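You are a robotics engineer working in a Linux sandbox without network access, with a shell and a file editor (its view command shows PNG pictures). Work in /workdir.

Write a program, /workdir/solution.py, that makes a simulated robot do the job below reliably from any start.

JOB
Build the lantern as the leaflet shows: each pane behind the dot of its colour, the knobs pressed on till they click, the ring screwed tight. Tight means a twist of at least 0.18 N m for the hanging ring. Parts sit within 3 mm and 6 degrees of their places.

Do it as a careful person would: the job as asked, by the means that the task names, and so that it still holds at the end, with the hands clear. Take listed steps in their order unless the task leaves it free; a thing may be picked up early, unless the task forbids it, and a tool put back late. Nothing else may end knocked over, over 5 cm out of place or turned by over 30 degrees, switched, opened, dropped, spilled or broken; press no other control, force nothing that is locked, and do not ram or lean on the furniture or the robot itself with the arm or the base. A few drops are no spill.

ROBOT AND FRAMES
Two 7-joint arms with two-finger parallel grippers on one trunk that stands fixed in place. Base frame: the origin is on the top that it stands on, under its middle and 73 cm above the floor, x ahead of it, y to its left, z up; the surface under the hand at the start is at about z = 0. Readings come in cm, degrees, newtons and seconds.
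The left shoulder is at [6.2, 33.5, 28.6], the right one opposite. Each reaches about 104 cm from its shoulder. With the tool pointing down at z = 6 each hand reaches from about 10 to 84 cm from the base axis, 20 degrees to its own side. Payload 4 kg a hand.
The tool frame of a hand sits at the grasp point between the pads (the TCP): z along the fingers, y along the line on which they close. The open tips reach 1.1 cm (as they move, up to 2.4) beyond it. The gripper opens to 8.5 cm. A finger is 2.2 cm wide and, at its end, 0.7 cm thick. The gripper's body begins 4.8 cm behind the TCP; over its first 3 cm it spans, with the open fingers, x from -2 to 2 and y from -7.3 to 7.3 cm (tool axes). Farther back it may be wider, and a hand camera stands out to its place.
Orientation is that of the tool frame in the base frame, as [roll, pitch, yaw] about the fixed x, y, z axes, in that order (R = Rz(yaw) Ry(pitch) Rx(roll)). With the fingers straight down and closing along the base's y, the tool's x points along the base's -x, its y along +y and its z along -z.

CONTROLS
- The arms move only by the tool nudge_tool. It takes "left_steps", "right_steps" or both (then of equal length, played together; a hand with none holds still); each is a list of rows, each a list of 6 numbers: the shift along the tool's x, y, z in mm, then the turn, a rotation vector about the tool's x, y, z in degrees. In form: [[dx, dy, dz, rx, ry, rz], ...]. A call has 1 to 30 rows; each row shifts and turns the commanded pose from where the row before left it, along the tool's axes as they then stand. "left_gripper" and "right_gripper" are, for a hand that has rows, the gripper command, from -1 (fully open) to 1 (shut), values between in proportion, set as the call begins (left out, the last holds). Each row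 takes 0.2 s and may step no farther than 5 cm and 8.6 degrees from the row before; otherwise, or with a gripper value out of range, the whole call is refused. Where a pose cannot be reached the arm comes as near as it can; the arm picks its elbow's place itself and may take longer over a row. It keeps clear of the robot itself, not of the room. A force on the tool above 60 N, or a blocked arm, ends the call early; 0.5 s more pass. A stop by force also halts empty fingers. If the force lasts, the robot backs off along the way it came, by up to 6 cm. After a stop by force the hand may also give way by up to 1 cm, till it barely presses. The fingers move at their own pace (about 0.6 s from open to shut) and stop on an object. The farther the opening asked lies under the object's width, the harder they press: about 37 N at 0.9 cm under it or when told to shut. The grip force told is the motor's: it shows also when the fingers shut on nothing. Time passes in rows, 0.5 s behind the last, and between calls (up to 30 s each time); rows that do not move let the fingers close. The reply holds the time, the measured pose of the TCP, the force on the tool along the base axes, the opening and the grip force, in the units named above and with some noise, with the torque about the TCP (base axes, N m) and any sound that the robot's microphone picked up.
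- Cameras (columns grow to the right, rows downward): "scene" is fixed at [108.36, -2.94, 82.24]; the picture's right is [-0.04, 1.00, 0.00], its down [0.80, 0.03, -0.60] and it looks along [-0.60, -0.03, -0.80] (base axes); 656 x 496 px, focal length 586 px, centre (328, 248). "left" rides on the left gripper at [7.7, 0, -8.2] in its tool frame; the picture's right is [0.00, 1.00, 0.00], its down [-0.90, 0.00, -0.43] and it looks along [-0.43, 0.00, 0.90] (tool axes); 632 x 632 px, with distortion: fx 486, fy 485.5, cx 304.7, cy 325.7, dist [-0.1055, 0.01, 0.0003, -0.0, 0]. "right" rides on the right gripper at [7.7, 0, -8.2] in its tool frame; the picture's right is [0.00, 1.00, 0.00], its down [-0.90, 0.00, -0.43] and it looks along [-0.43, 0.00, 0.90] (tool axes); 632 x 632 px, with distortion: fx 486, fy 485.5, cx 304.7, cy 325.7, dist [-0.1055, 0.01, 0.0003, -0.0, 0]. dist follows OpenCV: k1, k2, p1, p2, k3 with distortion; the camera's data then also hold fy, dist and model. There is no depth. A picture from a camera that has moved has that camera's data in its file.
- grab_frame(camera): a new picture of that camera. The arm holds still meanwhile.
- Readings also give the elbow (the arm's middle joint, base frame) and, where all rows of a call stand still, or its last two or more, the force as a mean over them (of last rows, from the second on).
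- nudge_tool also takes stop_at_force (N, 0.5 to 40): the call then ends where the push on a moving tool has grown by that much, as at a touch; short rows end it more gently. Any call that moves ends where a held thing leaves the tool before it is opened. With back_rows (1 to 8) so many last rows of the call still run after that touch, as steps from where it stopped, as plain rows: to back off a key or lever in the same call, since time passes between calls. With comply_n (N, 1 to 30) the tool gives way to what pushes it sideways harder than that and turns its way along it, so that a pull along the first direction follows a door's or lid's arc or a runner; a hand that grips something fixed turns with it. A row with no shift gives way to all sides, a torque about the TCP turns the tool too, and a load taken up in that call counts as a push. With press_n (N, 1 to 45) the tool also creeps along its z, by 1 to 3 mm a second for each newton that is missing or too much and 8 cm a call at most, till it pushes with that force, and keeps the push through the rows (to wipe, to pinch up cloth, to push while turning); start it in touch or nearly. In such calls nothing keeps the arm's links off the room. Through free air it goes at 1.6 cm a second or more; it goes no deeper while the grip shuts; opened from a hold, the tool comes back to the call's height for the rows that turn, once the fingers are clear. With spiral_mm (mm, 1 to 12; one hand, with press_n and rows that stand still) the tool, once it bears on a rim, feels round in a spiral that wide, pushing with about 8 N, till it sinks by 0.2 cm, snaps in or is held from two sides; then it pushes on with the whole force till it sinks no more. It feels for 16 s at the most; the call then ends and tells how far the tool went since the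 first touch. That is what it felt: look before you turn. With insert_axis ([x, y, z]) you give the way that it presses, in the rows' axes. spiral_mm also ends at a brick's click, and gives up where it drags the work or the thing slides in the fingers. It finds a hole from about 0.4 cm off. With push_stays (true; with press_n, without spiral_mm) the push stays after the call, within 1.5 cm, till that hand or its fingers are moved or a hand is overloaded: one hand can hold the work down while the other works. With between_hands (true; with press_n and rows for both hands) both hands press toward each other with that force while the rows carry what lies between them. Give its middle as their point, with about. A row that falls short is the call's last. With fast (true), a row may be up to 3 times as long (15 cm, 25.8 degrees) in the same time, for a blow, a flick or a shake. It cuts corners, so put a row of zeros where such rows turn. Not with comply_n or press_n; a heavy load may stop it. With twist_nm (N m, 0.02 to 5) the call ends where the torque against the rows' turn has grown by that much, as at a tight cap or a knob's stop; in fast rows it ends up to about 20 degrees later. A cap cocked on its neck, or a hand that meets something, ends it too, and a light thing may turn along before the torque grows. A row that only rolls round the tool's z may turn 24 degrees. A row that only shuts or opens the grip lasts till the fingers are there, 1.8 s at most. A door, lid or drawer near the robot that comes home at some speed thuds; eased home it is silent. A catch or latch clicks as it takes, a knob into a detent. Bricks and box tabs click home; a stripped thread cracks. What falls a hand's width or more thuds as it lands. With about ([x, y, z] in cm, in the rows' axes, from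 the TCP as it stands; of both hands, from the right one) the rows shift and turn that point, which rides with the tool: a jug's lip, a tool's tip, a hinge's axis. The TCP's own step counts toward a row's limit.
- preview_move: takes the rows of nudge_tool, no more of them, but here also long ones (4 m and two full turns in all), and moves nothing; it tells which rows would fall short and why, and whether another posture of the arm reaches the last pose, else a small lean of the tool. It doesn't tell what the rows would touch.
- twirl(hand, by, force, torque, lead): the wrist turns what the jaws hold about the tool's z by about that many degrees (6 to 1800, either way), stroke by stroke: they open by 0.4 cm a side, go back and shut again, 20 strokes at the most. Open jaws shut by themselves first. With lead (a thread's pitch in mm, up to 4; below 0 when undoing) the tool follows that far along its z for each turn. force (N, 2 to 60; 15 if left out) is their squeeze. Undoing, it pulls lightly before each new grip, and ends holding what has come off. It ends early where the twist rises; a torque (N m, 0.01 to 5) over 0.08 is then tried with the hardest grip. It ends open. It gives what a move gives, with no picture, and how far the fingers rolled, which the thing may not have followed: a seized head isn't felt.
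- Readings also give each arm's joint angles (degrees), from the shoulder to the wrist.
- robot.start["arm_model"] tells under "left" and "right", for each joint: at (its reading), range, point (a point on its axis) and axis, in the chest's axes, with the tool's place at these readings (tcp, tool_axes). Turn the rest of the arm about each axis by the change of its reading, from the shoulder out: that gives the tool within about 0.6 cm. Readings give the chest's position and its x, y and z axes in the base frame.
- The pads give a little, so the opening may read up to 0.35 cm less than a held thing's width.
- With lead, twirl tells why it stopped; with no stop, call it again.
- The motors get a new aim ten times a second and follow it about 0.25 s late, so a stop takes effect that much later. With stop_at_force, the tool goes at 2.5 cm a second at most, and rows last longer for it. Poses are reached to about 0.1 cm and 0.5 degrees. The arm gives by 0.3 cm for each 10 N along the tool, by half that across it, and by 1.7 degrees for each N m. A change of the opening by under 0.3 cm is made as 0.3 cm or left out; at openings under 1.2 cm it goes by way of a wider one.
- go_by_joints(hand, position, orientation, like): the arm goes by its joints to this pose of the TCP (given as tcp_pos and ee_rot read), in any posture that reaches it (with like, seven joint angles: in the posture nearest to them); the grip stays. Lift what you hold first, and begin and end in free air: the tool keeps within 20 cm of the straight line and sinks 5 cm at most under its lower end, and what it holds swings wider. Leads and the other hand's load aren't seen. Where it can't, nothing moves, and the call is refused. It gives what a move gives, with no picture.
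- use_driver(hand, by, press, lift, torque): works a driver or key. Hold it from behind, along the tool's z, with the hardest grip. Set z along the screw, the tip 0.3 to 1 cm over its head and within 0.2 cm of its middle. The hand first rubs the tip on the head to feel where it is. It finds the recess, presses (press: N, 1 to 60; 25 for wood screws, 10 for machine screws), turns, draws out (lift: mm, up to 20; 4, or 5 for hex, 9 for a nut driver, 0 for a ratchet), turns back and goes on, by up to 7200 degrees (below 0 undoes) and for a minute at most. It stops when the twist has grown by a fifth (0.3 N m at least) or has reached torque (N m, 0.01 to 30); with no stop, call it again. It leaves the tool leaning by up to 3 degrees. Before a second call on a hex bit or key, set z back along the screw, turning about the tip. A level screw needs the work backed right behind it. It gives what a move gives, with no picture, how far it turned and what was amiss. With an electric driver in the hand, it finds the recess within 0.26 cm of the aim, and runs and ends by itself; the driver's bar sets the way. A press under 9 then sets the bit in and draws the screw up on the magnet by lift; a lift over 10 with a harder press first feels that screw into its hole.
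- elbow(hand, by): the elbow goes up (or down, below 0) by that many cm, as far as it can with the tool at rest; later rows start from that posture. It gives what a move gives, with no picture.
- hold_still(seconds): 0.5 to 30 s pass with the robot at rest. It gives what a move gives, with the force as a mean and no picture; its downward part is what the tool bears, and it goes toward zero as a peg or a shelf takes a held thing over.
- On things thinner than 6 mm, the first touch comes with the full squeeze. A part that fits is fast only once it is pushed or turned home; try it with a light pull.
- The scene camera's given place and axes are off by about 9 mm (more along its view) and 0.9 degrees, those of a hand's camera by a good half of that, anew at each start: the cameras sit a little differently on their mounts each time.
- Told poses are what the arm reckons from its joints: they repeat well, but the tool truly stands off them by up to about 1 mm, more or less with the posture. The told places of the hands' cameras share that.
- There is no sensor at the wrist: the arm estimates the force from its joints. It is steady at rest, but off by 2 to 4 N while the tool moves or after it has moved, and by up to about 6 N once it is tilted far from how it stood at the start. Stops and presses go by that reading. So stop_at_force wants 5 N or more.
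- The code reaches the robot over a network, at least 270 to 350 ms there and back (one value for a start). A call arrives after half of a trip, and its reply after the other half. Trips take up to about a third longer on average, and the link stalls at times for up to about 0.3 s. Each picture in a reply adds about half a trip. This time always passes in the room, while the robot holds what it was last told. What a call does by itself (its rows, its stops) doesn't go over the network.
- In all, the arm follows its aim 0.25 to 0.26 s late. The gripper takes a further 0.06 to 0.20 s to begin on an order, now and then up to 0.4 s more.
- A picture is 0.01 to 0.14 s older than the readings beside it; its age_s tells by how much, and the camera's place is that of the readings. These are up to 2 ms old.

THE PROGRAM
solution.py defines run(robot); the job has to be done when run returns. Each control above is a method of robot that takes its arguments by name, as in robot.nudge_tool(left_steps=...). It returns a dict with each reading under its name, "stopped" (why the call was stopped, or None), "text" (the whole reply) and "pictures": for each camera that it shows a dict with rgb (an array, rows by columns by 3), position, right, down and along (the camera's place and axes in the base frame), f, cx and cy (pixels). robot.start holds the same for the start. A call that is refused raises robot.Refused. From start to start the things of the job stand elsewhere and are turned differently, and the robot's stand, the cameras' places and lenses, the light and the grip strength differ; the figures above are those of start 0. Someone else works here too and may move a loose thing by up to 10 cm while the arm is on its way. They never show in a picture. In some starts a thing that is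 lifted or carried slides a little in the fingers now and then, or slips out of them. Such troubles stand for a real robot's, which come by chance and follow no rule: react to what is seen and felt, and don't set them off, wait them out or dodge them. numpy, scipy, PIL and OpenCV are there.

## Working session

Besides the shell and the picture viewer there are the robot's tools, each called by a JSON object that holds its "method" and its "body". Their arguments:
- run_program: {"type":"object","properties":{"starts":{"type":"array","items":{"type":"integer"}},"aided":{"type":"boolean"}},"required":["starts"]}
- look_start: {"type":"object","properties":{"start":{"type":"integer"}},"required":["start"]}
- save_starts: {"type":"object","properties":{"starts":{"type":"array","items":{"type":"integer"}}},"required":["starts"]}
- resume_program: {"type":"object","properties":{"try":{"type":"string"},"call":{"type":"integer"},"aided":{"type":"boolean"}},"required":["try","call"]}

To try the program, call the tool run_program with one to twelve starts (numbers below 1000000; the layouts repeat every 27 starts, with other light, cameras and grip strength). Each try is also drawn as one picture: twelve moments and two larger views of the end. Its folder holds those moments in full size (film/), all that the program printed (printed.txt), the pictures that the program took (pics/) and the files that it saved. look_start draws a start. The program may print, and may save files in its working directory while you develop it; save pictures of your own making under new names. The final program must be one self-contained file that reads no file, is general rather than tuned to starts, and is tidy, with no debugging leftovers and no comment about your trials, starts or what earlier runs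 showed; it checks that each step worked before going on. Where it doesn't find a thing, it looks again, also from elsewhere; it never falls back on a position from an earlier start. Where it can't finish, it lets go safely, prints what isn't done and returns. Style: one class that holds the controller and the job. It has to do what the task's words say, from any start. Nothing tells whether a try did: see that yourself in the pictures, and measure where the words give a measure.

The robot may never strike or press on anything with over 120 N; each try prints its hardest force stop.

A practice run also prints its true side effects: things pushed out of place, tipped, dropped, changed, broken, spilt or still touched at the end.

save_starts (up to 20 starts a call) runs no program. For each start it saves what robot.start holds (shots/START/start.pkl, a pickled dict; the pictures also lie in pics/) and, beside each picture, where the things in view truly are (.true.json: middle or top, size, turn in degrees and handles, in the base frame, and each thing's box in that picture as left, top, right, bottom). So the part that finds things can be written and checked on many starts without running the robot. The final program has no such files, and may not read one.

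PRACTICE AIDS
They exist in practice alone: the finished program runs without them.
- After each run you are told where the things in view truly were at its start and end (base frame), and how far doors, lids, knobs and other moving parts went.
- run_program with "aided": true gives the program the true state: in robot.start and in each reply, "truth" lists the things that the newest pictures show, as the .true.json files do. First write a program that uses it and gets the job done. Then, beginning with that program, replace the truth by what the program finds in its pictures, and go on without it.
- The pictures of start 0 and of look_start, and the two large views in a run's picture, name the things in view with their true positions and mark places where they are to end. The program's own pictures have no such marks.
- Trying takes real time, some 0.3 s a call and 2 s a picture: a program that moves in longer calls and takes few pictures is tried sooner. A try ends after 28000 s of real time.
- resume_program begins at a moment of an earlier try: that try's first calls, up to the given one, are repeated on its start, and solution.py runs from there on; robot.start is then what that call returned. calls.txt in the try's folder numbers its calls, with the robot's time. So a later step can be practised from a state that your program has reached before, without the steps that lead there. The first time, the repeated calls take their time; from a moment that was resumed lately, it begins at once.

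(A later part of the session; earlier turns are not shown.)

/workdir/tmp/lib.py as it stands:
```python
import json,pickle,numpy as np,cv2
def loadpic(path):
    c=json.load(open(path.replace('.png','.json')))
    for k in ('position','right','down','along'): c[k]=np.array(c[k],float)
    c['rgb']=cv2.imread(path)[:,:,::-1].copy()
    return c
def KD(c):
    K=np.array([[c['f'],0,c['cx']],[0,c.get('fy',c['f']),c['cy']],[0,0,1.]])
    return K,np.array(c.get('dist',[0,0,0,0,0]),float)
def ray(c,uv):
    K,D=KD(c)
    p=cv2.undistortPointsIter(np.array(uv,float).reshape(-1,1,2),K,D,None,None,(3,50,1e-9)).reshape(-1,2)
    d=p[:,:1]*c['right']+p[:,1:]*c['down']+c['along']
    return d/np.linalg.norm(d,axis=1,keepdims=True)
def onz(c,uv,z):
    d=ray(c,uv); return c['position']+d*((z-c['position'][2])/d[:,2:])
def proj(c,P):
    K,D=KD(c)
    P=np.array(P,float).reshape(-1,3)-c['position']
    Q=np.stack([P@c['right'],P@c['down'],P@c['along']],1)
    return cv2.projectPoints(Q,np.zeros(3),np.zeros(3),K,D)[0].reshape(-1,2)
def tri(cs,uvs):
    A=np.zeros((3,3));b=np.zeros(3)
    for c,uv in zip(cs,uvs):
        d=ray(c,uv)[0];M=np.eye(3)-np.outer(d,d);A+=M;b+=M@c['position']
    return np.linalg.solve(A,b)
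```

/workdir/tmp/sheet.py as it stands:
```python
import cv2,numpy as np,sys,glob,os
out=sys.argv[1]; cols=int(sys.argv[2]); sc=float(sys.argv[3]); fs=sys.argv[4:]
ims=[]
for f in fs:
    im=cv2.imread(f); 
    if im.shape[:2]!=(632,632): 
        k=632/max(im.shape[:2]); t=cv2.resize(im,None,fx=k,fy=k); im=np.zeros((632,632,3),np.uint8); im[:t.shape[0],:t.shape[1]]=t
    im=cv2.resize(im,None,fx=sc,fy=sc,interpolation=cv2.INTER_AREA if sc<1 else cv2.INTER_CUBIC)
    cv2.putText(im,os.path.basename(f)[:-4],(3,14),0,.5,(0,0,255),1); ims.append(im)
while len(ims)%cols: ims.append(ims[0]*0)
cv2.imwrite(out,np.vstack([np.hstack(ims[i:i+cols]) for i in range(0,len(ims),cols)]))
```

View /workdir/tmp/s.png

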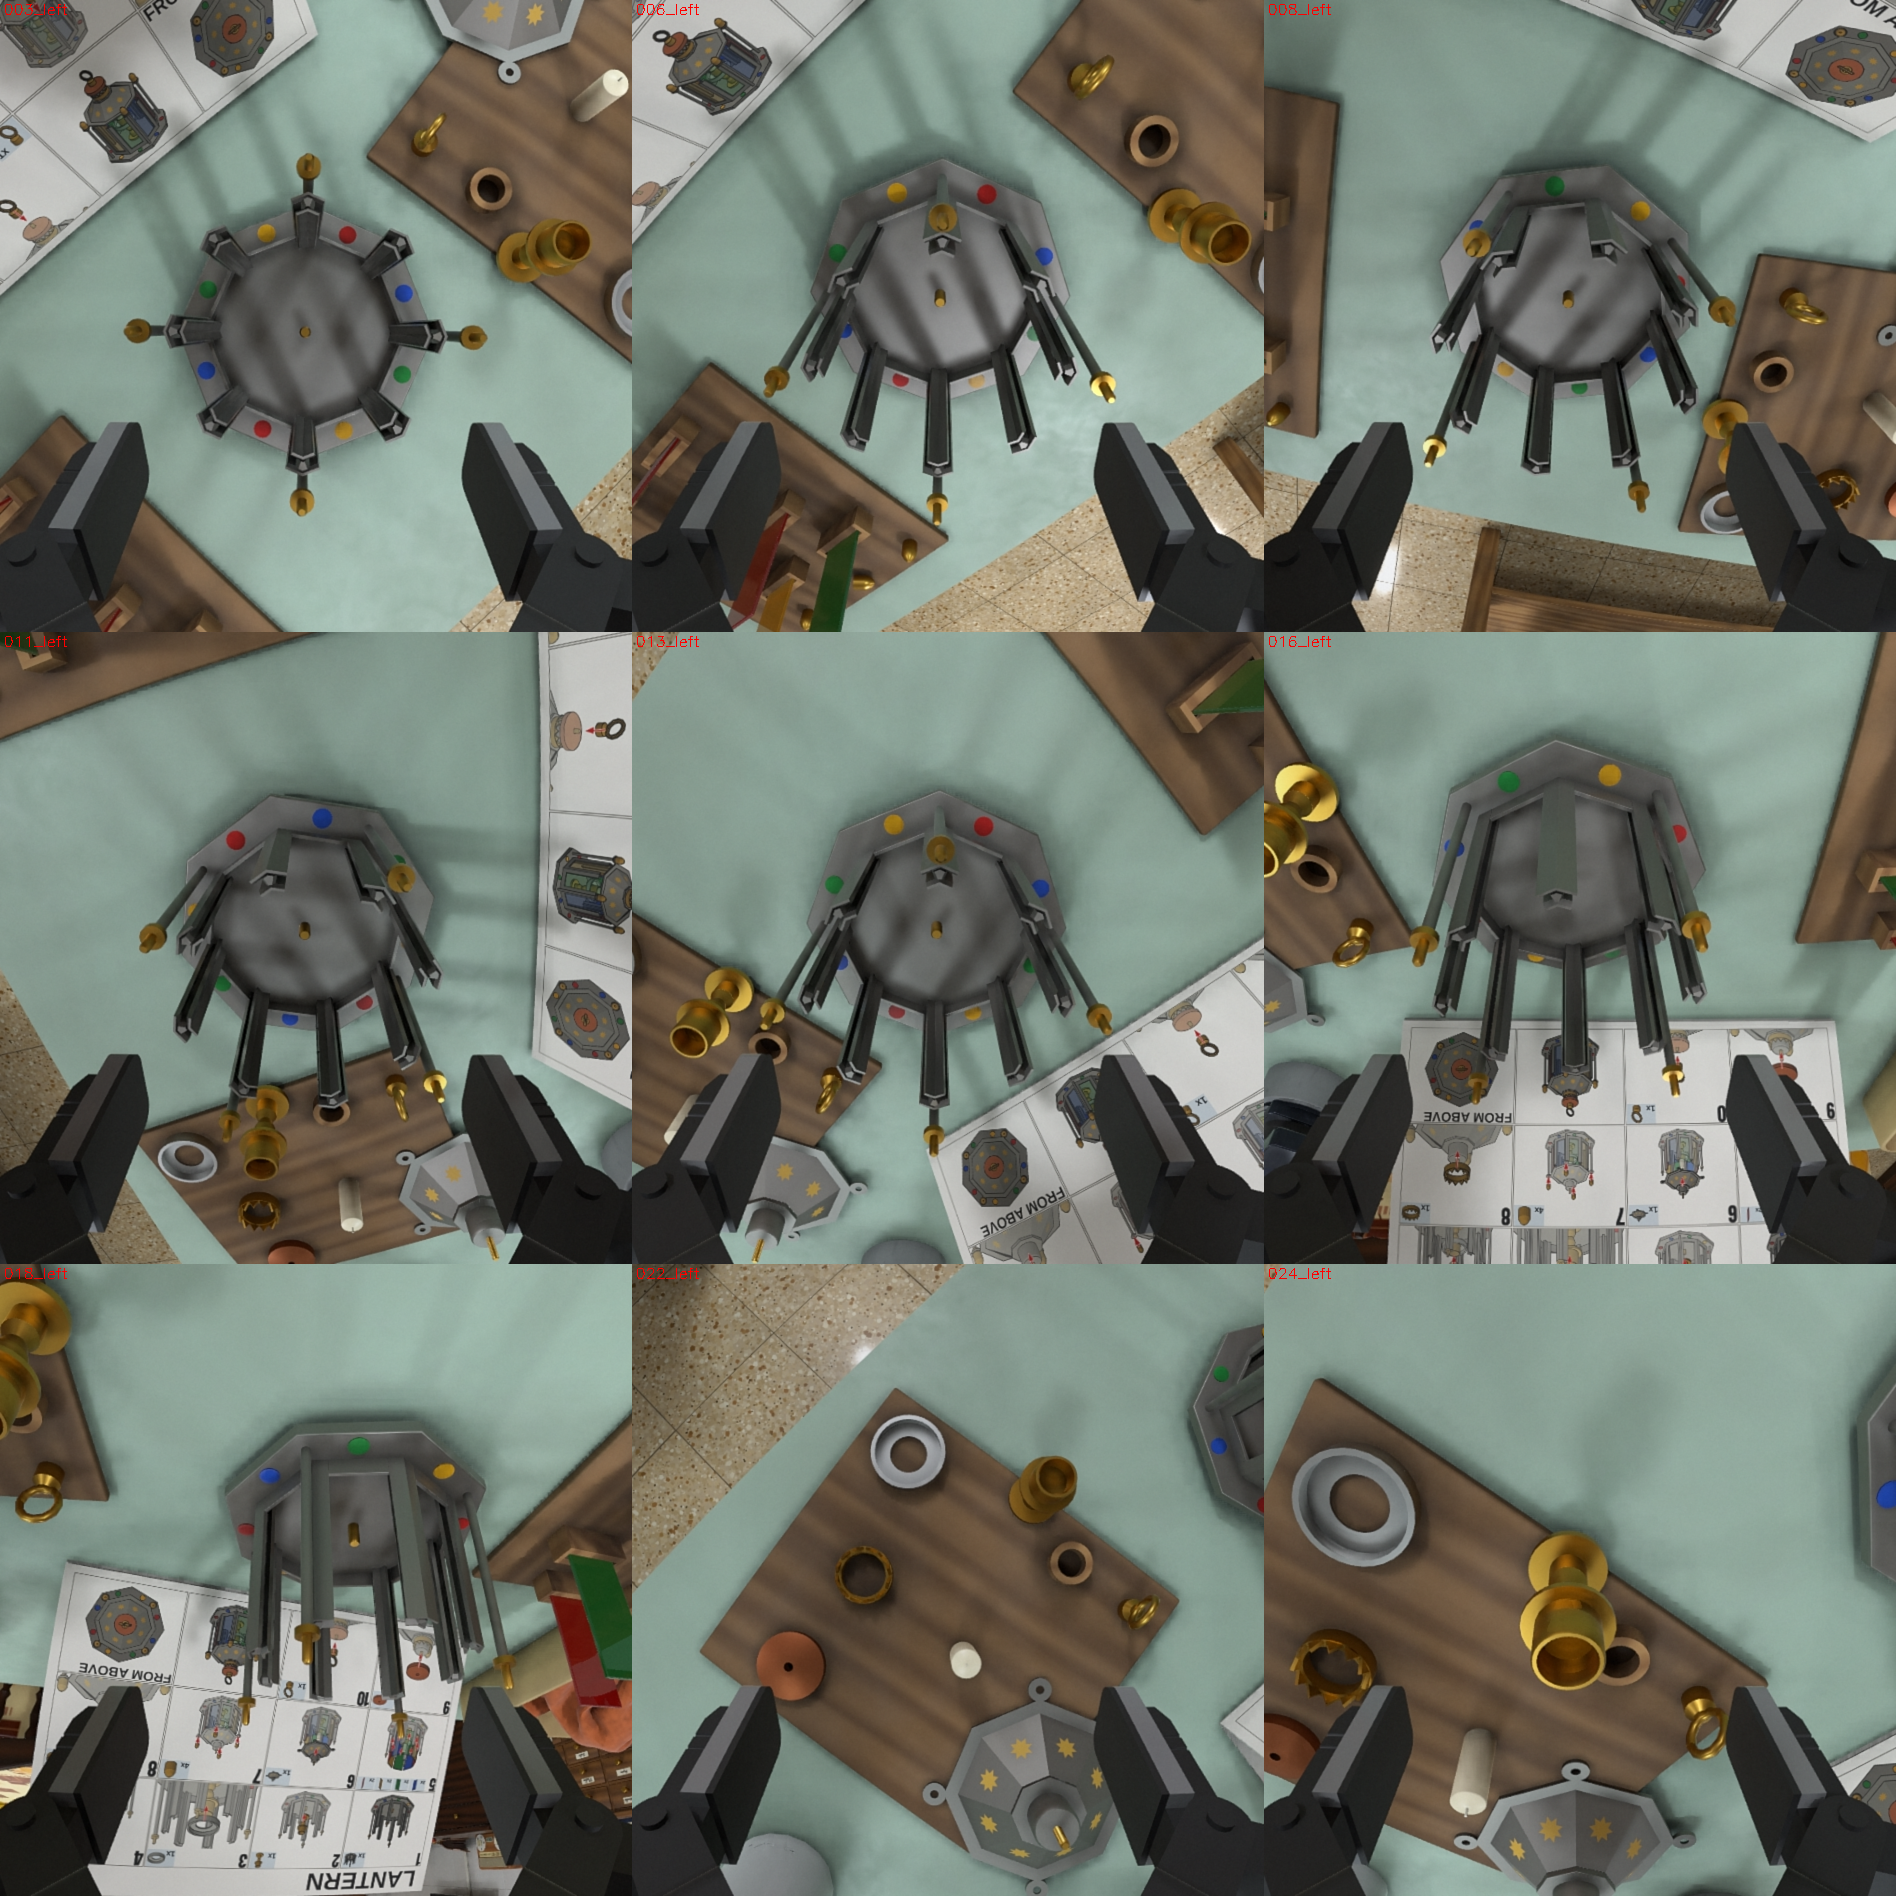

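```bash
cd /workdir; python3 tmp/sheet.py tmp/s.png 3 1 $(ls runs/005_start0/pics/*.png | grep -v 000_ | tail -12 | head -9); python3 tmp/sheet.py tmp/s2.png 3 1 $(ls runs/005_start0/pics/*.png | grep -v 000_ | tail -3)
```

```text
(no output)
```

View /workdir/tmp/s.png

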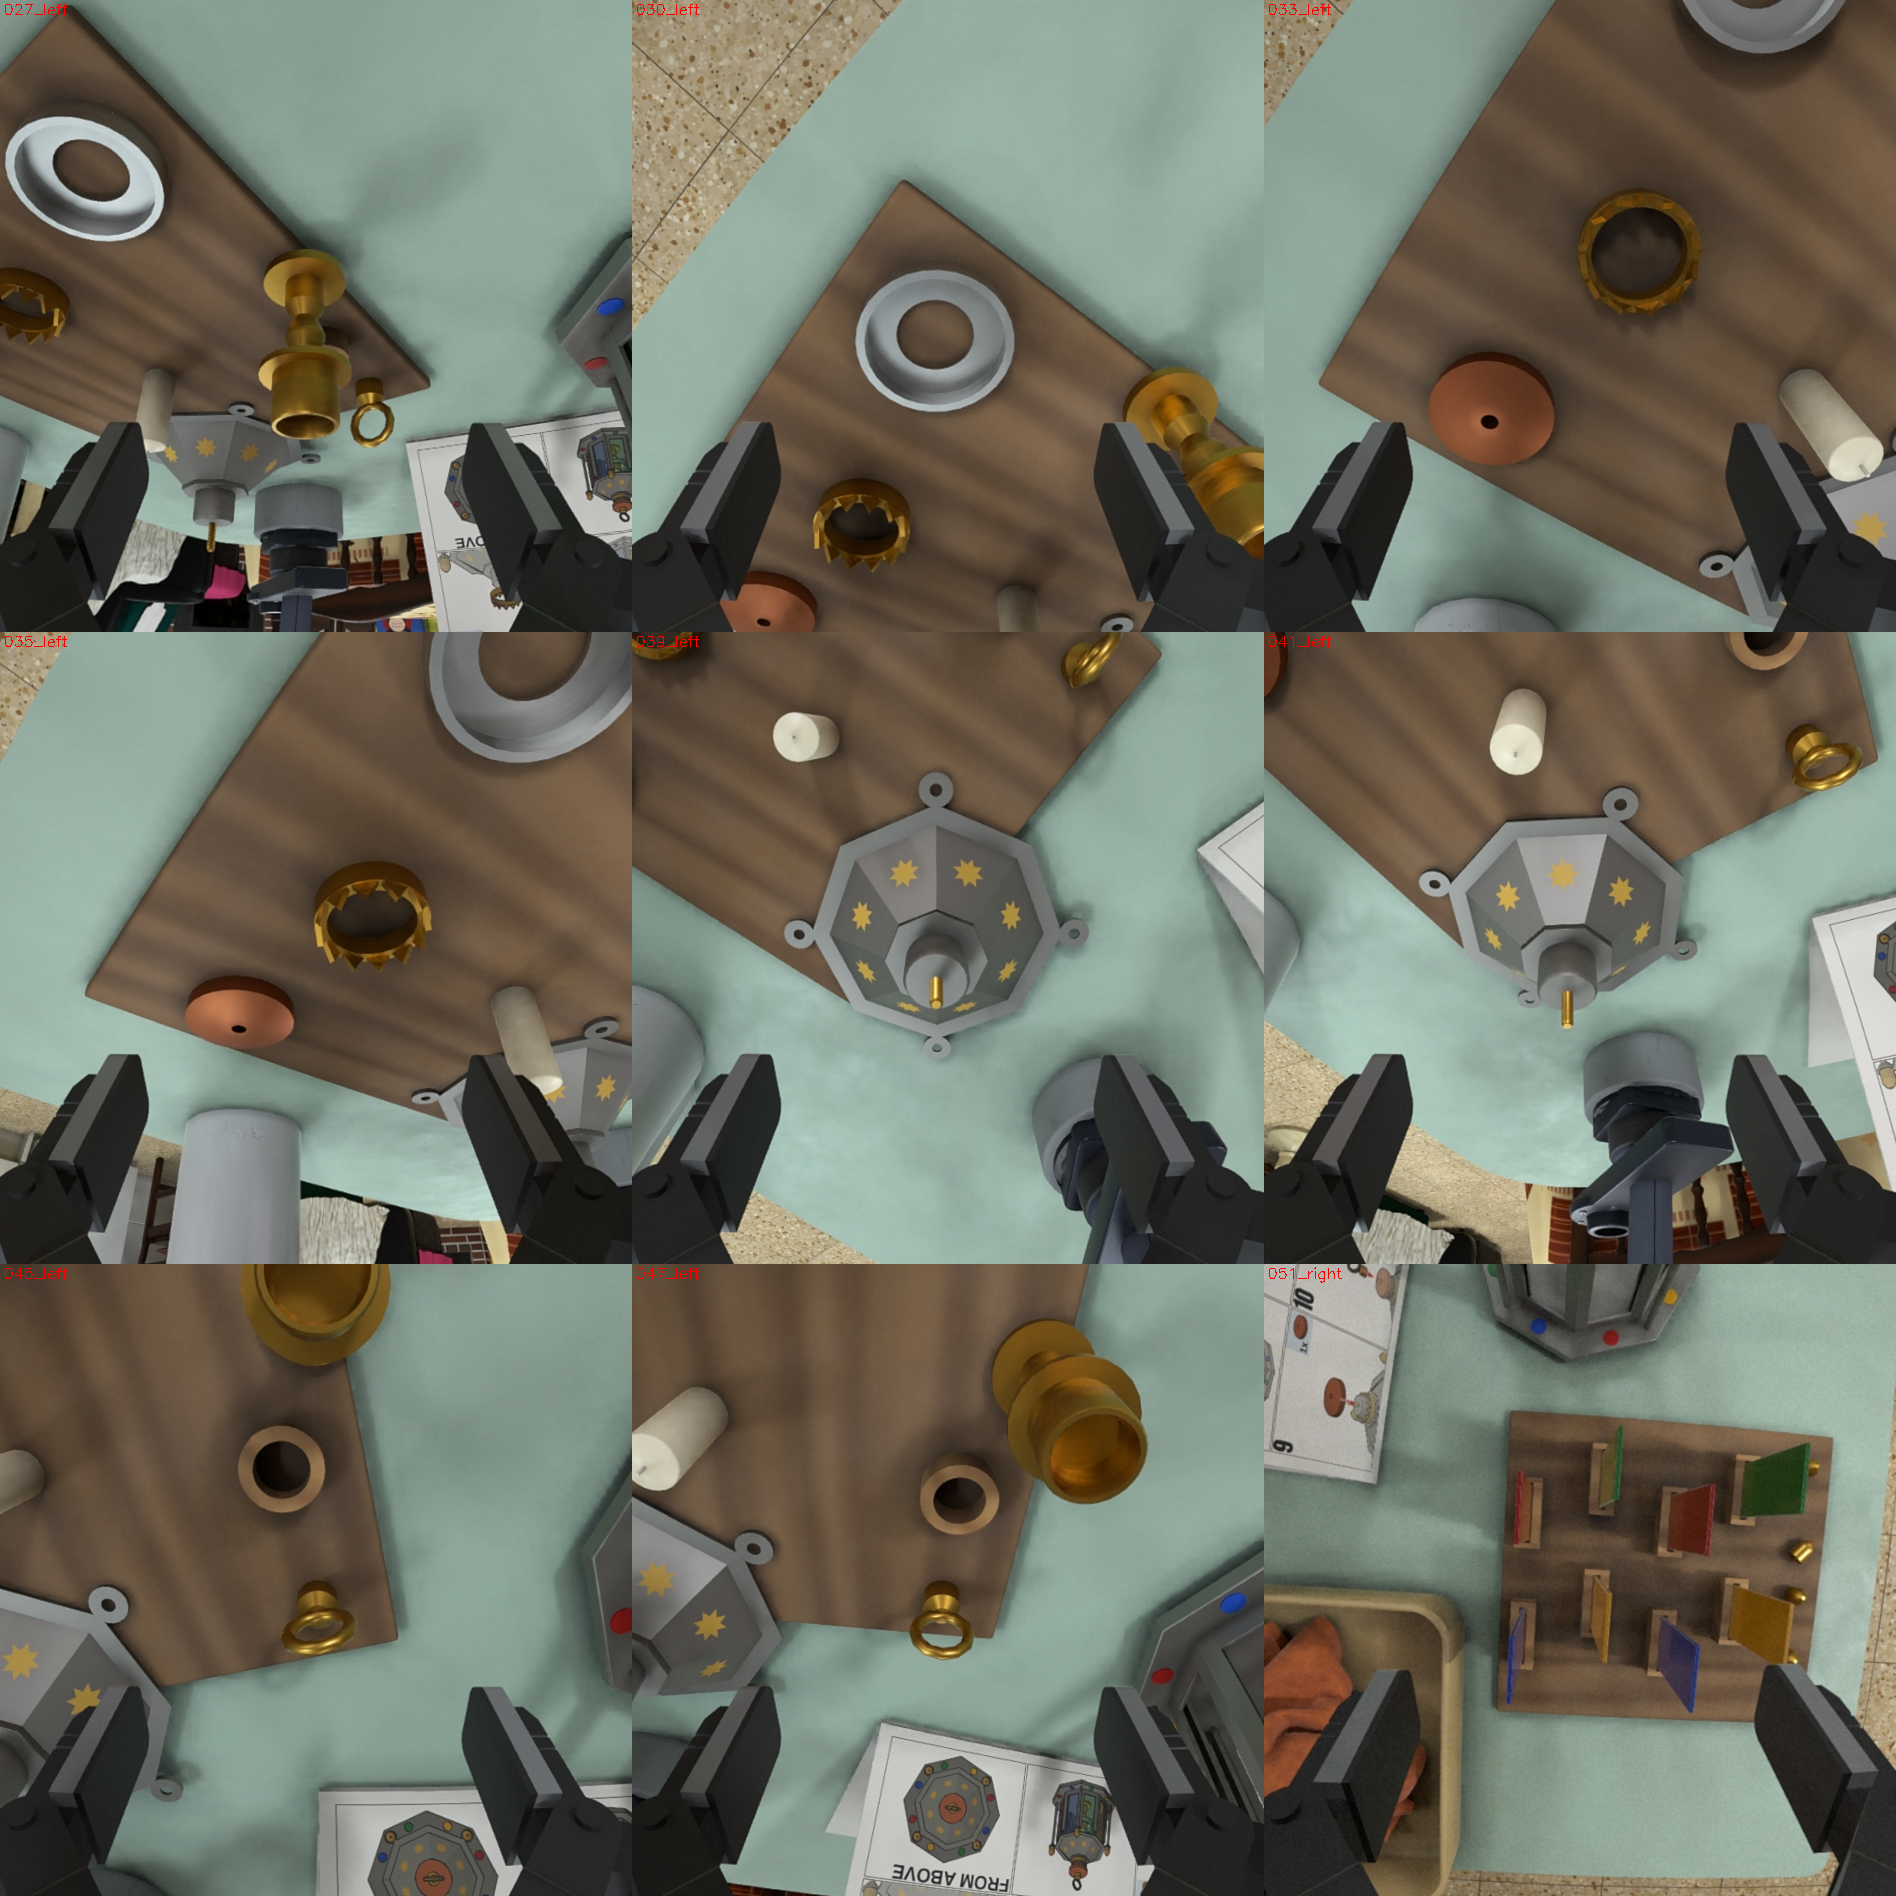

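View /workdir/tmp/s2.png

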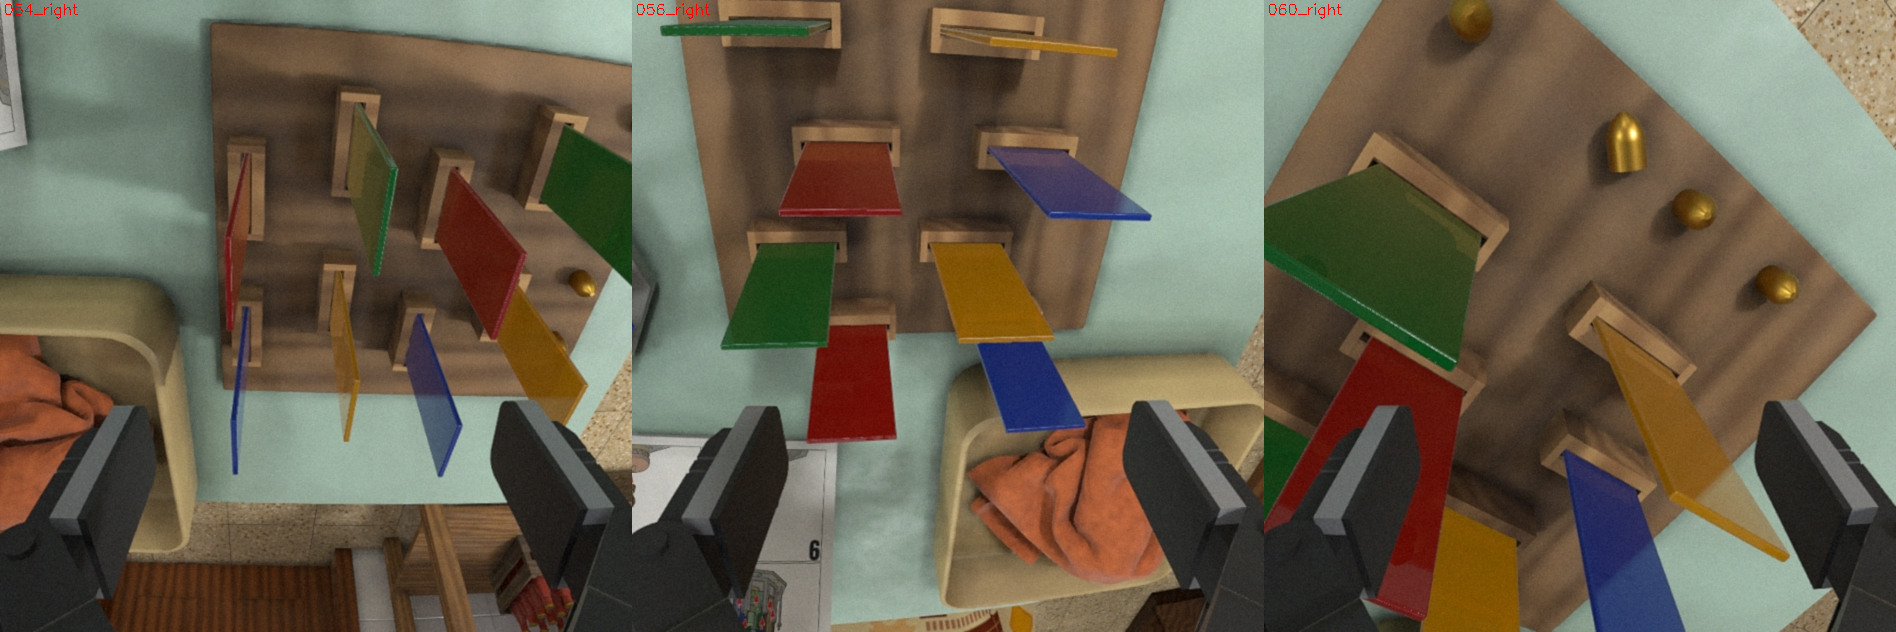

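```bash
cd /workdir; cat > tmp/crop.py <<'E'
import cv2,numpy as np,sys
# crop.py out scale gamma file:x0,y0,w,h ...
out=sys.argv[1]; sc=float(sys.argv[2]); g=float(sys.argv[3]); ims=[]
for a in sys.argv[4:]:
    f,b=a.split(':'); x,y,w,h=map(int,b.split(','))
    im=cv2.imread(f)[y:y+h,x:x+w]
    im=(255*(im/255.)**g).astype(np.uint8)
    im=cv2.resize(im,None,fx=sc,fy=sc,interpolation=cv2.INTER_CUBIC)
    for u in range((x+19)//20*20,x+w,20): cv2.putText(im,str(u),(int((u-x+.5)*sc)+2,10),0,.35,(0,0,255),1); cv2.line(im,(int((u-x+.5)*sc),0),(int((u-x+.5)*sc),8),(0,0,255))
    for v in range((y+19)//20*20,y+h,20): cv2.putText(im,str(v),(0,int((v-y+.5)*sc)-2),0,.35,(0,0,255),1); cv2.line(im,(0,int((v-y+.5)*sc)),(8,int((v-y+.5)*sc)),(0,0,255))
    ims.append(im)
H=max(i.shape[0] for i in ims)
cv2.imwrite(out,np.hstack([np.pad(i,((0,H-i.shape[0]),(0,4),(0,0))) for i in ims]))
E
P=runs/005_start0/pics; python3 tmp/crop.py tmp/s.png 6 0.7 $P/006_left.png:240,160,140,130 $P/003_left.png:370,220,130,140
```

```text
(no output)
```

View /workdir/tmp/s.png

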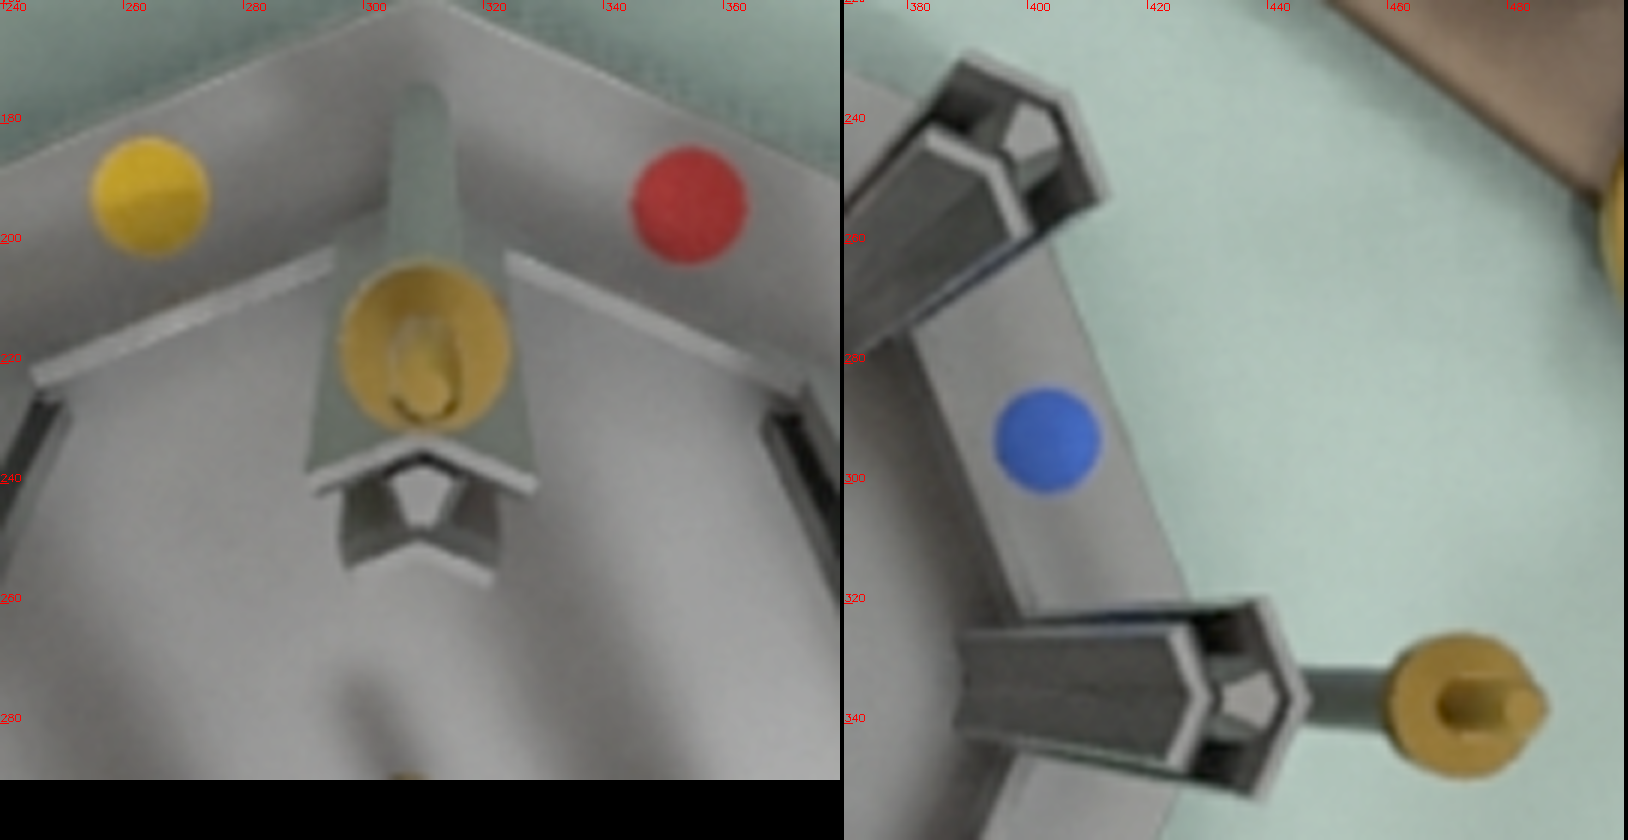

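```bash
cd /workdir/tmp; cat > col.py <<'E'
from lib import *
for s in range(40):
    o=[]
    for c in ('left','right','scene'):
        im=cv2.imread(f'../shots/{s}/pics/000_{c}.png')[:,:,::-1]
        hsv=cv2.cvtColor(cv2.blur(im,(5,5)),cv2.COLOR_RGB2HSV)
        m=(hsv[...,0]>50)&(hsv[...,0]<100)&(hsv[...,1]>20)&(hsv[...,1]<90)&(hsv[...,2]>100)
        m=cv2.erode(m.astype(np.uint8),np.ones((9,9)))>0
        med=np.median(im[m],0)
        n=(im.astype(float)-cv2.GaussianBlur(im.astype(float),(0,0),2))[m].std(0)
        o.append(f"{c[0]} {med.astype(int)} {med[0]/med[1]:.2f} {med[2]/med[1]:.2f} n{n[1]:.1f}")
    print(s,' | '.join(o))
E
python3 col.py; cd ..; python3 tmp/sheet.py tmp/s.png 4 0.75 shots/{2,3,6,16,26,24}/pics/000_{left,right}.png
```

```text
0 l [130 150 140] 0.87 0.93 n0.9 | r [144 166 152] 0.87 0.92 n2.2 | s [127 144 132] 0.88 0.92 n1.9
1 l [158 184 166] 0.86 0.90 n1.4 | r [154 173 149] 0.89 0.86 n0.9 | s [146 164 146] 0.89 0.89 n1.6
2 l [137 154 137] 0.89 0.89 n1.0 | r [122 148 118] 0.82 0.80 n1.0 | s [129 145 130] 0.89 0.90 n1.5
3 l [159 179 158] 0.89 0.88 n1.0 | r [141 164 149] 0.86 0.91 n1.3 | s [171 191 168] 0.90 0.88 n1.2
4 l [149 172 155] 0.87 0.90 n1.8 | r [165 185 164] 0.89 0.89 n1.9 | s [147 163 143] 0.90 0.88 n1.9
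5 l [148 166 151] 0.89 0.91 n2.4 | r [169 190 174] 0.89 0.92 n1.2 | s [161 174 157] 0.93 0.90 n2.2
6 l [158 181 166] 0.87 0.92 n1.0 | r [147 162 144] 0.91 0.89 n0.9 | s [136 152 136] 0.89 0.89 n1.4
7 l [127 144 131] 0.88 0.91 n2.0 | r [128 143 127] 0.90 0.89 n0.9 | s [161 179 157] 0.90 0.88 n2.5
8 l [165 184 164] 0.90 0.89 n1.9 | r [-9223372036854775808 -9223372036854775808 -9223372036854775808] nan nan nnan | s [146 161 142] 0.91 0.88 n2.0
9 l [160 179 158] 0.89 0.88 n1.2 | r [138 157 137] 0.88 0.87 n0.9 | s [131 147 130] 0.89 0.88 n2.3
10 l [125 148 136] 0.84 0.92 n1.4 | r [165 189 161] 0.87 0.85 n1.2 | s [147 166 147] 0.89 0.89 n2.4
11 l [150 165 145] 0.91 0.88 n1.3 | r [-9223372036854775808 -9223372036854775808 -9223372036854775808] nan nan nnan | s [-9223372036854775808 -9223372036854775808 -9223372036854775808] nan nan nnan
12 l [170 196 175] 0.87 0.89 n1.8 | r [122 144 131] 0.85 0.91 n1.9 | s [148 175 162] 0.85 0.93 n1.9
13 l [168 193 175] 0.87 0.91 n1.4 | r [151 169 152] 0.89 0.90 n1.4 | s [140 162 147] 0.86 0.91 n2.0
14 l [150 175 158] 0.86 0.90 n2.0 | r [117 140 128] 0.84 0.91 n1.5 | s [127 143 127] 0.89 0.89 n1.2
15 l [124 146 133] 0.85 0.91 n1.1 | r [145 169 153] 0.86 0.91 n0.9 | s [134 150 133] 0.89 0.89 n1.8
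16 l [144 167 147] 0.86 0.88 n0.9 | r [117 137 122] 0.85 0.89 n2.1 | s [146 173 157] 0.84 0.91 n2.9
17 l [131 149 131] 0.88 0.88 n1.4 | r [143 161 141] 0.89 0.88 n1.2 | s [145 166 148] 0.87 0.89 n4.2
18 l [159 184 169] 0.86 0.92 n1.4 | r [-9223372036854775808 -9223372036854775808 -9223372036854775808] nan nan nnan | s [151 166 146] 0.91 0.88 n1.2
19 l [176 202 188] 0.87 0.93 n2.3 | r [145 165 149] 0.88 0.90 n1.5 | s [152 172 154] 0.88 0.90 n2.1
20 l [148 164 145] 0.90 0.88 n1.5 | r [145 163 147] 0.89 0.90 n1.1 | s [139 163 150] 0.85 0.92 n1.1
21 l [163 184 166] 0.89 0.90 n1.0 | r [118 145 134] 0.81 0.92 n1.1 | s [132 152 138] 0.87 0.91 n1.7
22 l [138 162 150] 0.85 0.93 n0.9 | r [130 158 147] 0.82 0.93 n1.4 | s [145 164 149] 0.88 0.91 n1.9
23 l [-9223372036854775808 -9223372036854775808 -9223372036854775808] nan nan nnan | r [171 189 171] 0.90 0.90 n1.7 | s [147 164 145] 0.90 0.88 n1.5
24 l [146 166 149] 0.88 0.90 n1.8 | r [134 155 141] 0.86 0.91 n1.6 | s [145 166 152] 0.87 0.92 n1.4
25 l [185 207 184] 0.89 0.89 n1.0 | r [143 160 144] 0.89 0.90 n1.0 | s [178 197 174] 0.90 0.88 n1.5
26 l [145 168 151] 0.86 0.90 n1.2 | r [137 155 143] 0.88 0.92 n1.9 | s [142 163 145] 0.87 0.89 n1.8
27 l [161 183 164] 0.88 0.90 n2.0 | r [146 172 157] 0.85 0.91 n1.9 | s [141 160 146] 0.88 0.91 n1.4
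28 l [156 174 161] 0.90 0.93 n1.2 | r [127 143 127] 0.89 0.89 n2.0 | s [161 178 155] 0.90 0.87 n1.4
29 l [158 179 161] 0.88 0.90 n0.9 | r [151 173 154] 0.87 0.89 n0.8 | s [154 171 152] 0.90 0.89 n1.3
30 l [128 152 140] 0.84 0.92 n2.2 | r [143 158 141] 0.91 0.89 n2.3 | s [140 171 161] 0.82 0.94 n2.2
31 l [155 172 155] 0.90 0.90 n1.2 | r [147 165 147] 0.89 0.89 n1.9 | s [138 153 135] 0.90 0.88 n1.8
32 l [145 161 144] 0.90 0.89 n1.3 | r [143 162 145] 0.88 0.90 n1.4 | s [140 162 145] 0.86 0.90 n2.5
33 l [139 160 148] 0.87 0.93 n0.9 | r [133 155 140] 0.86 0.90 n2.3 | s [145 164 149] 0.88 0.91 n2.2
34 l [156 179 159] 0.87 0.89 n1.2 | r [151 166 150] 0.91 0.90 n1.0 | s [129 142 130] 0.91 0.92 n1.1
35 l [135 155 141] 0.87 0.91 n1.0 | r [155 175 158] 0.89 0.90 n1.7 | s [128 149 135] 0.86 0.91 n1.0
36 l [153 182 166] 0.84 0.91 n1.1 | r [-9223372036854775808 -9223372036854775808 -9223372036854775808] nan nan nnan | s [146 165 147] 0.88 0.89 n2.6
37 l [140 154 137] 0.91 0.89 n2.2 | r [148 167 150] 0.89 0.90 n1.7 | s [145 162 144] 0.90 0.89 n2.3
38 l [138 161 148] 0.86 0.92 n1.1 | r [136 164 156] 0.83 0.95 n1.9 | s [139 158 145] 0.88 0.92 n1.3
39 l [147 169 151] 0.87 0.89 n1.6 | r [136 156 141] 0.87 0.90 n1.6 | s [136 156 143] 0.87 0.92 n2.0
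numpy/_core/fromnumeric.py:3860: RuntimeWarning: Mean of empty slice.
  return _methods._mean(a, axis=axis, dtype=dtype,
numpy/_core/_methods.py:136: RuntimeWarning: invalid value encountered in divide
  ret = um.true_divide(
numpy/_core/_methods.py:222: RuntimeWarning: Degrees of freedom <= 0 for slice
  ret = _var(a, axis=axis, dtype=dtype, out=out, ddof=ddof,
numpy/_core/_methods.py:180: RuntimeWarning: invalid value encountered in divide
  arrmean = um.true_divide(arrmean, div, out=arrmean,
numpy/_core/_methods.py:211: RuntimeWarning: invalid value encountered in divide
  ret = um.true_divide(
/workdir/tmp/col.py:11: RuntimeWarning: invalid value encountered in cast
  o.append(f"{c[0]} {med.astype(int)} {med[0]/med[1]:.2f} {med[2]/med[1]:.2f} n{n[1]:.1f}")
```

View /workdir/tmp/s.png

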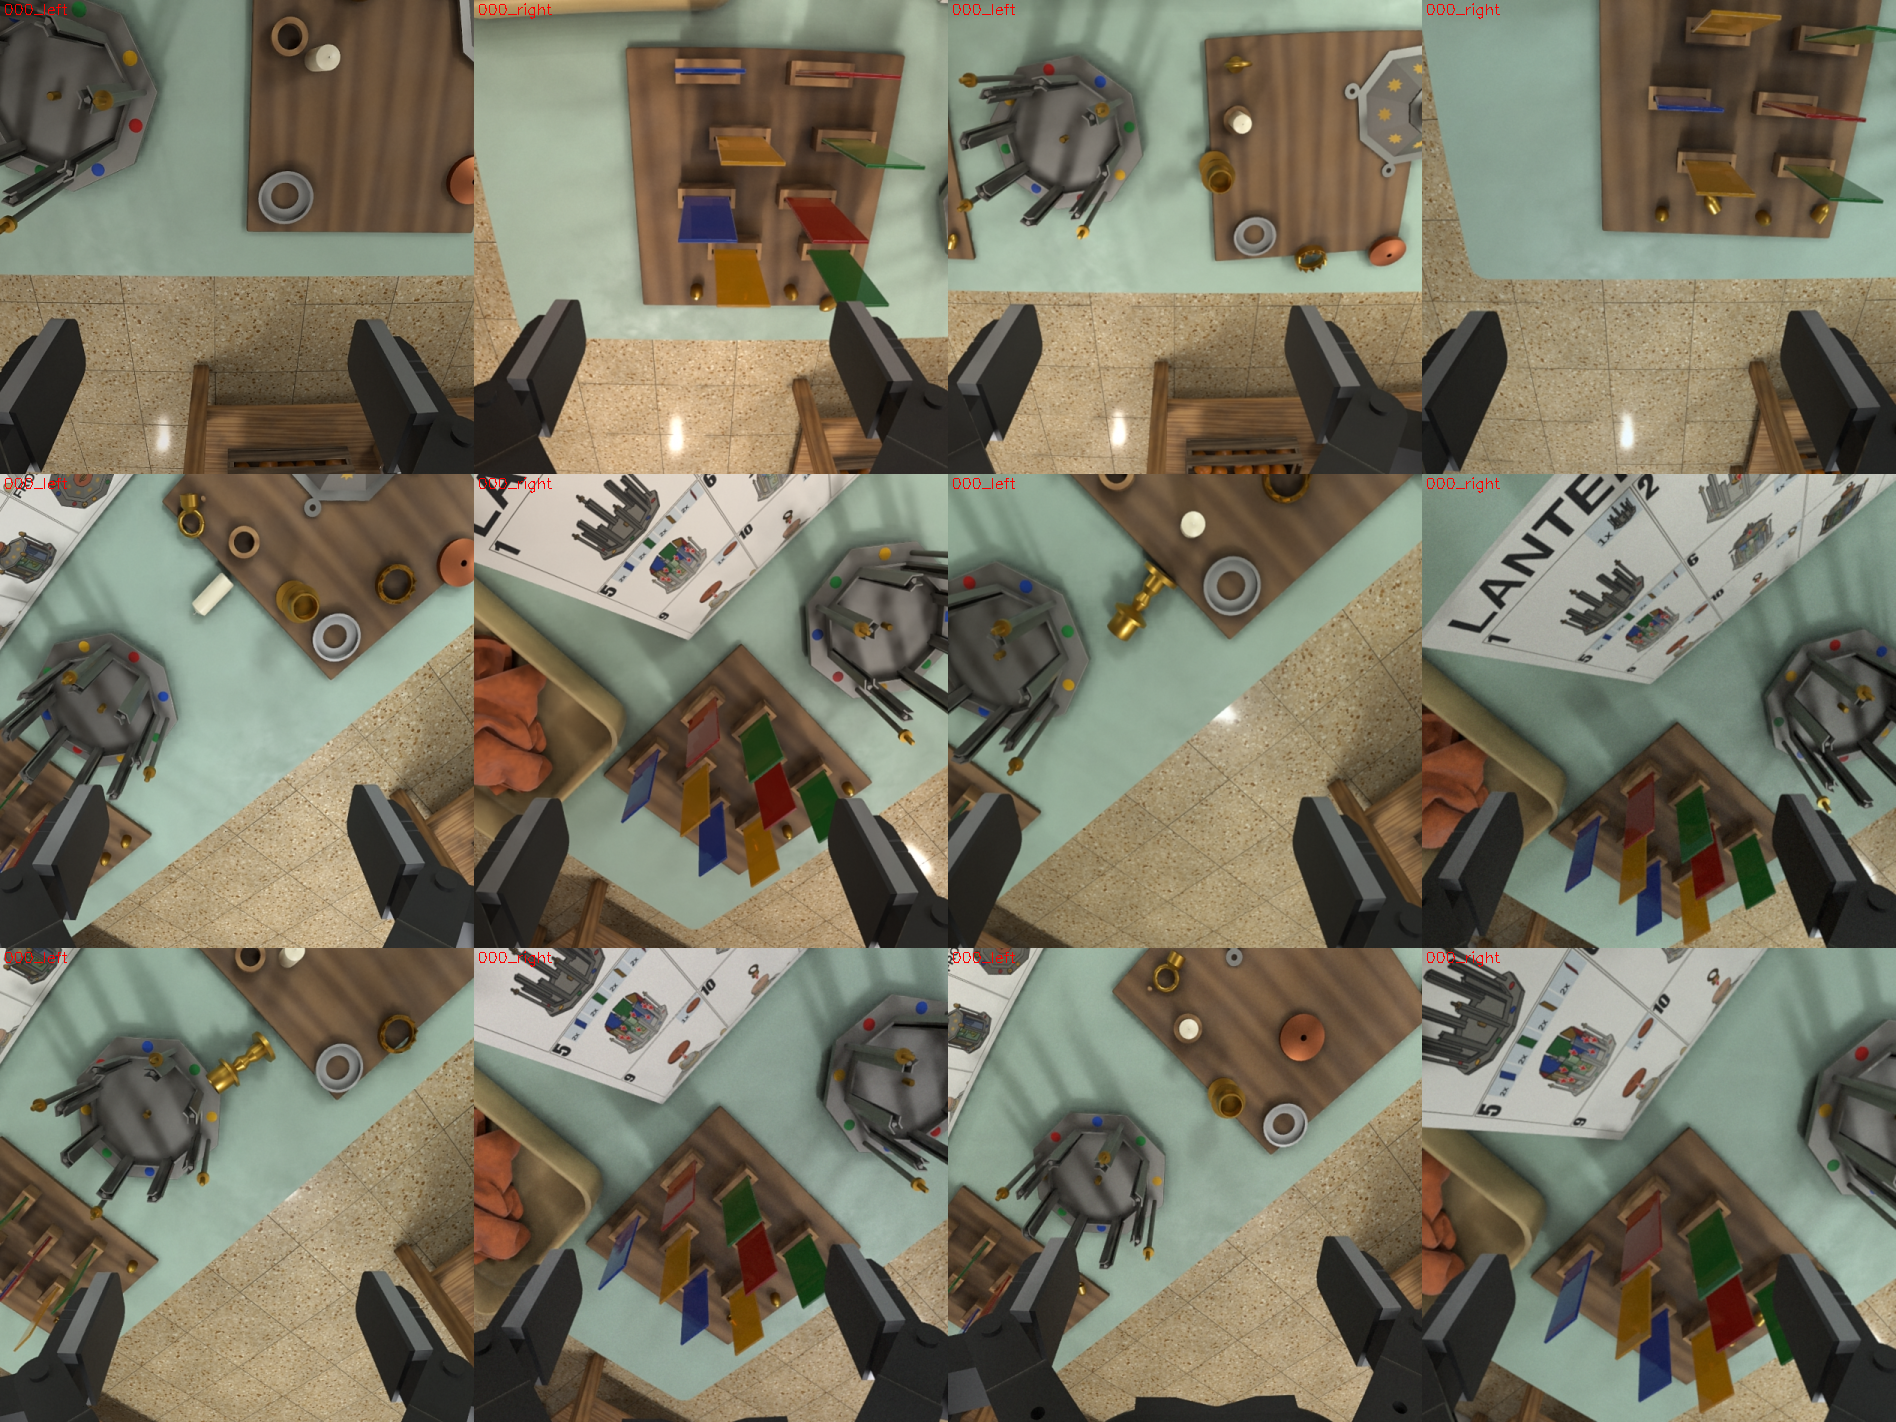

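```bash
cd /workdir/tmp; cat > ba.py <<'E'
from lib import *
from scipy.optimize import least_squares
from scipy.spatial.transform import Rotation as Rot
P='../runs/005_start0/pics/'
def corr(c,x):
    c=dict(c); R=np.stack([c['right'],c['down'],c['along']],1)
    u,_,vt=np.linalg.svd(R); R=u@vt
    c['position']=c['position']+R@x[:3]; R=R@Rot.from_rotvec(x[3:6],degrees=True).as_matrix()
    c['right'],c['down'],c['along']=R.T; return c
def dots(c):
    hsv=cv2.cvtColor(c['rgb'],cv2.COLOR_RGB2HSV); H,S,V=[hsv[...,i].astype(int) for i in range(3)]
    out=[]
    for n,m in dict(r=(H<6)|(H>170),y=(H>17)&(H<30),g=(H>55)&(H<85),b=(H>100)&(H<125)).items():
        k,lab,st,cen=cv2.connectedComponentsWithStats((m&(S>105)&(V>50)).astype(np.uint8))
        for i in range(1,k):
            if 100<st[i,4]<500:
                ys,xs=np.nonzero(lab==i); cov=np.cov(xs,ys); fill=st[i,4]/(4*np.pi*np.sqrt(np.linalg.det(cov)))
                if fill>0.985: out.append((n,cen[i],st[i,4]))
    return out
if __name__=='__main__':
    cs=[loadpic(P+n+'_left.png') for n in ('003','006','008','011','013','016')]
    obs=[]
    for i,c in enumerate(cs):
        for n,uv,a in dots(c):
            p=onz(c,uv,0.8)[0]-[43,-3.7,0]; r=np.hypot(*p[:2]); an=np.degrees(np.arctan2(p[1],p[0]))+46
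            k=round((an-22.5)/45)
            if abs(r-7.6)<1 and abs(an-22.5-45*k)<6: obs.append((i,k%8,uv)); print(i,n,k%8,round(r,2),round(an-45*k,1),a)
    def res(x,obs):
        cc=[corr(c,x) for c in cs]; o=[]
        for i,k,uv in obs:
            a=np.radians(x[8]+22.5+45*k); o.append(proj(cc[i],[x[6]+x[9]*np.cos(a),x[7]+x[9]*np.sin(a),x[10]])[0]-uv)
        return np.ravel(o)
    x=least_squares(res,[0]*6+[43,-3.7,-46,7.6,0.8],args=(obs,),loss='soft_l1',f_scale=.3)
    print(x.x.round(3)); print(x.fun.reshape(-1,2).round(1).tolist())
    print(np.sqrt(np.diag(np.linalg.inv(x.jac.T@x.jac))).round(3)*.3)
    np.save('cal0.npy',x.x)
E
python3 ba.py
```

```text
0 r 4 7.32 21.2 233
0 r 0 8.04 23.5 235
0 y 5 7.32 23.5 270
0 y 1 8.06 21.4 244
0 g 6 7.53 25.1 225
0 g 2 7.87 19.8 218
0 b 3 7.57 19.6 245
0 b 7 7.83 25.1 247
1 r 4 6.95 19.4 308
1 y 5 6.93 25.1 332
2 y 5 7.1 18.1 318
2 y 1 8.5 26.1 149
2 g 6 6.88 23.2 286
2 b 3 8.35 17.9 192
3 r 0 7.08 26.4 285
3 b 7 6.92 21.3 324
4 r 0 6.99 19.2 306
4 y 1 6.94 24.7 338
4 g 2 7.42 28.2 234
[-1.0000e-03 -2.2000e-01 -2.1300e-01  2.3800e-01 -3.4000e-02  3.1000e-02
  4.3018e+01 -3.7140e+00 -4.6135e+01  7.4720e+00  2.0150e+00]
[[0.2, -0.1], [0.0, 0.1], [0.0, -0.1], [0.1, 0.1], [-0.1, 0.0], [-0.0, -0.0], [-0.0, -0.1], [-0.1, 0.0], [-0.1, 0.1], [0.1, 0.0], [-0.0, 0.1], [0.3, -0.3], [-0.0, -0.2], [-0.5, 0.1], [0.2, 0.1], [0.1, 0.1], [-0.1, -0.2], [-0.1, -0.1], [0.1, 0.2]]
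[0.1221 0.1752 3.2142 0.2931 0.2091 0.3903 0.0084 0.0108 0.3963 0.855
 0.6873]
```

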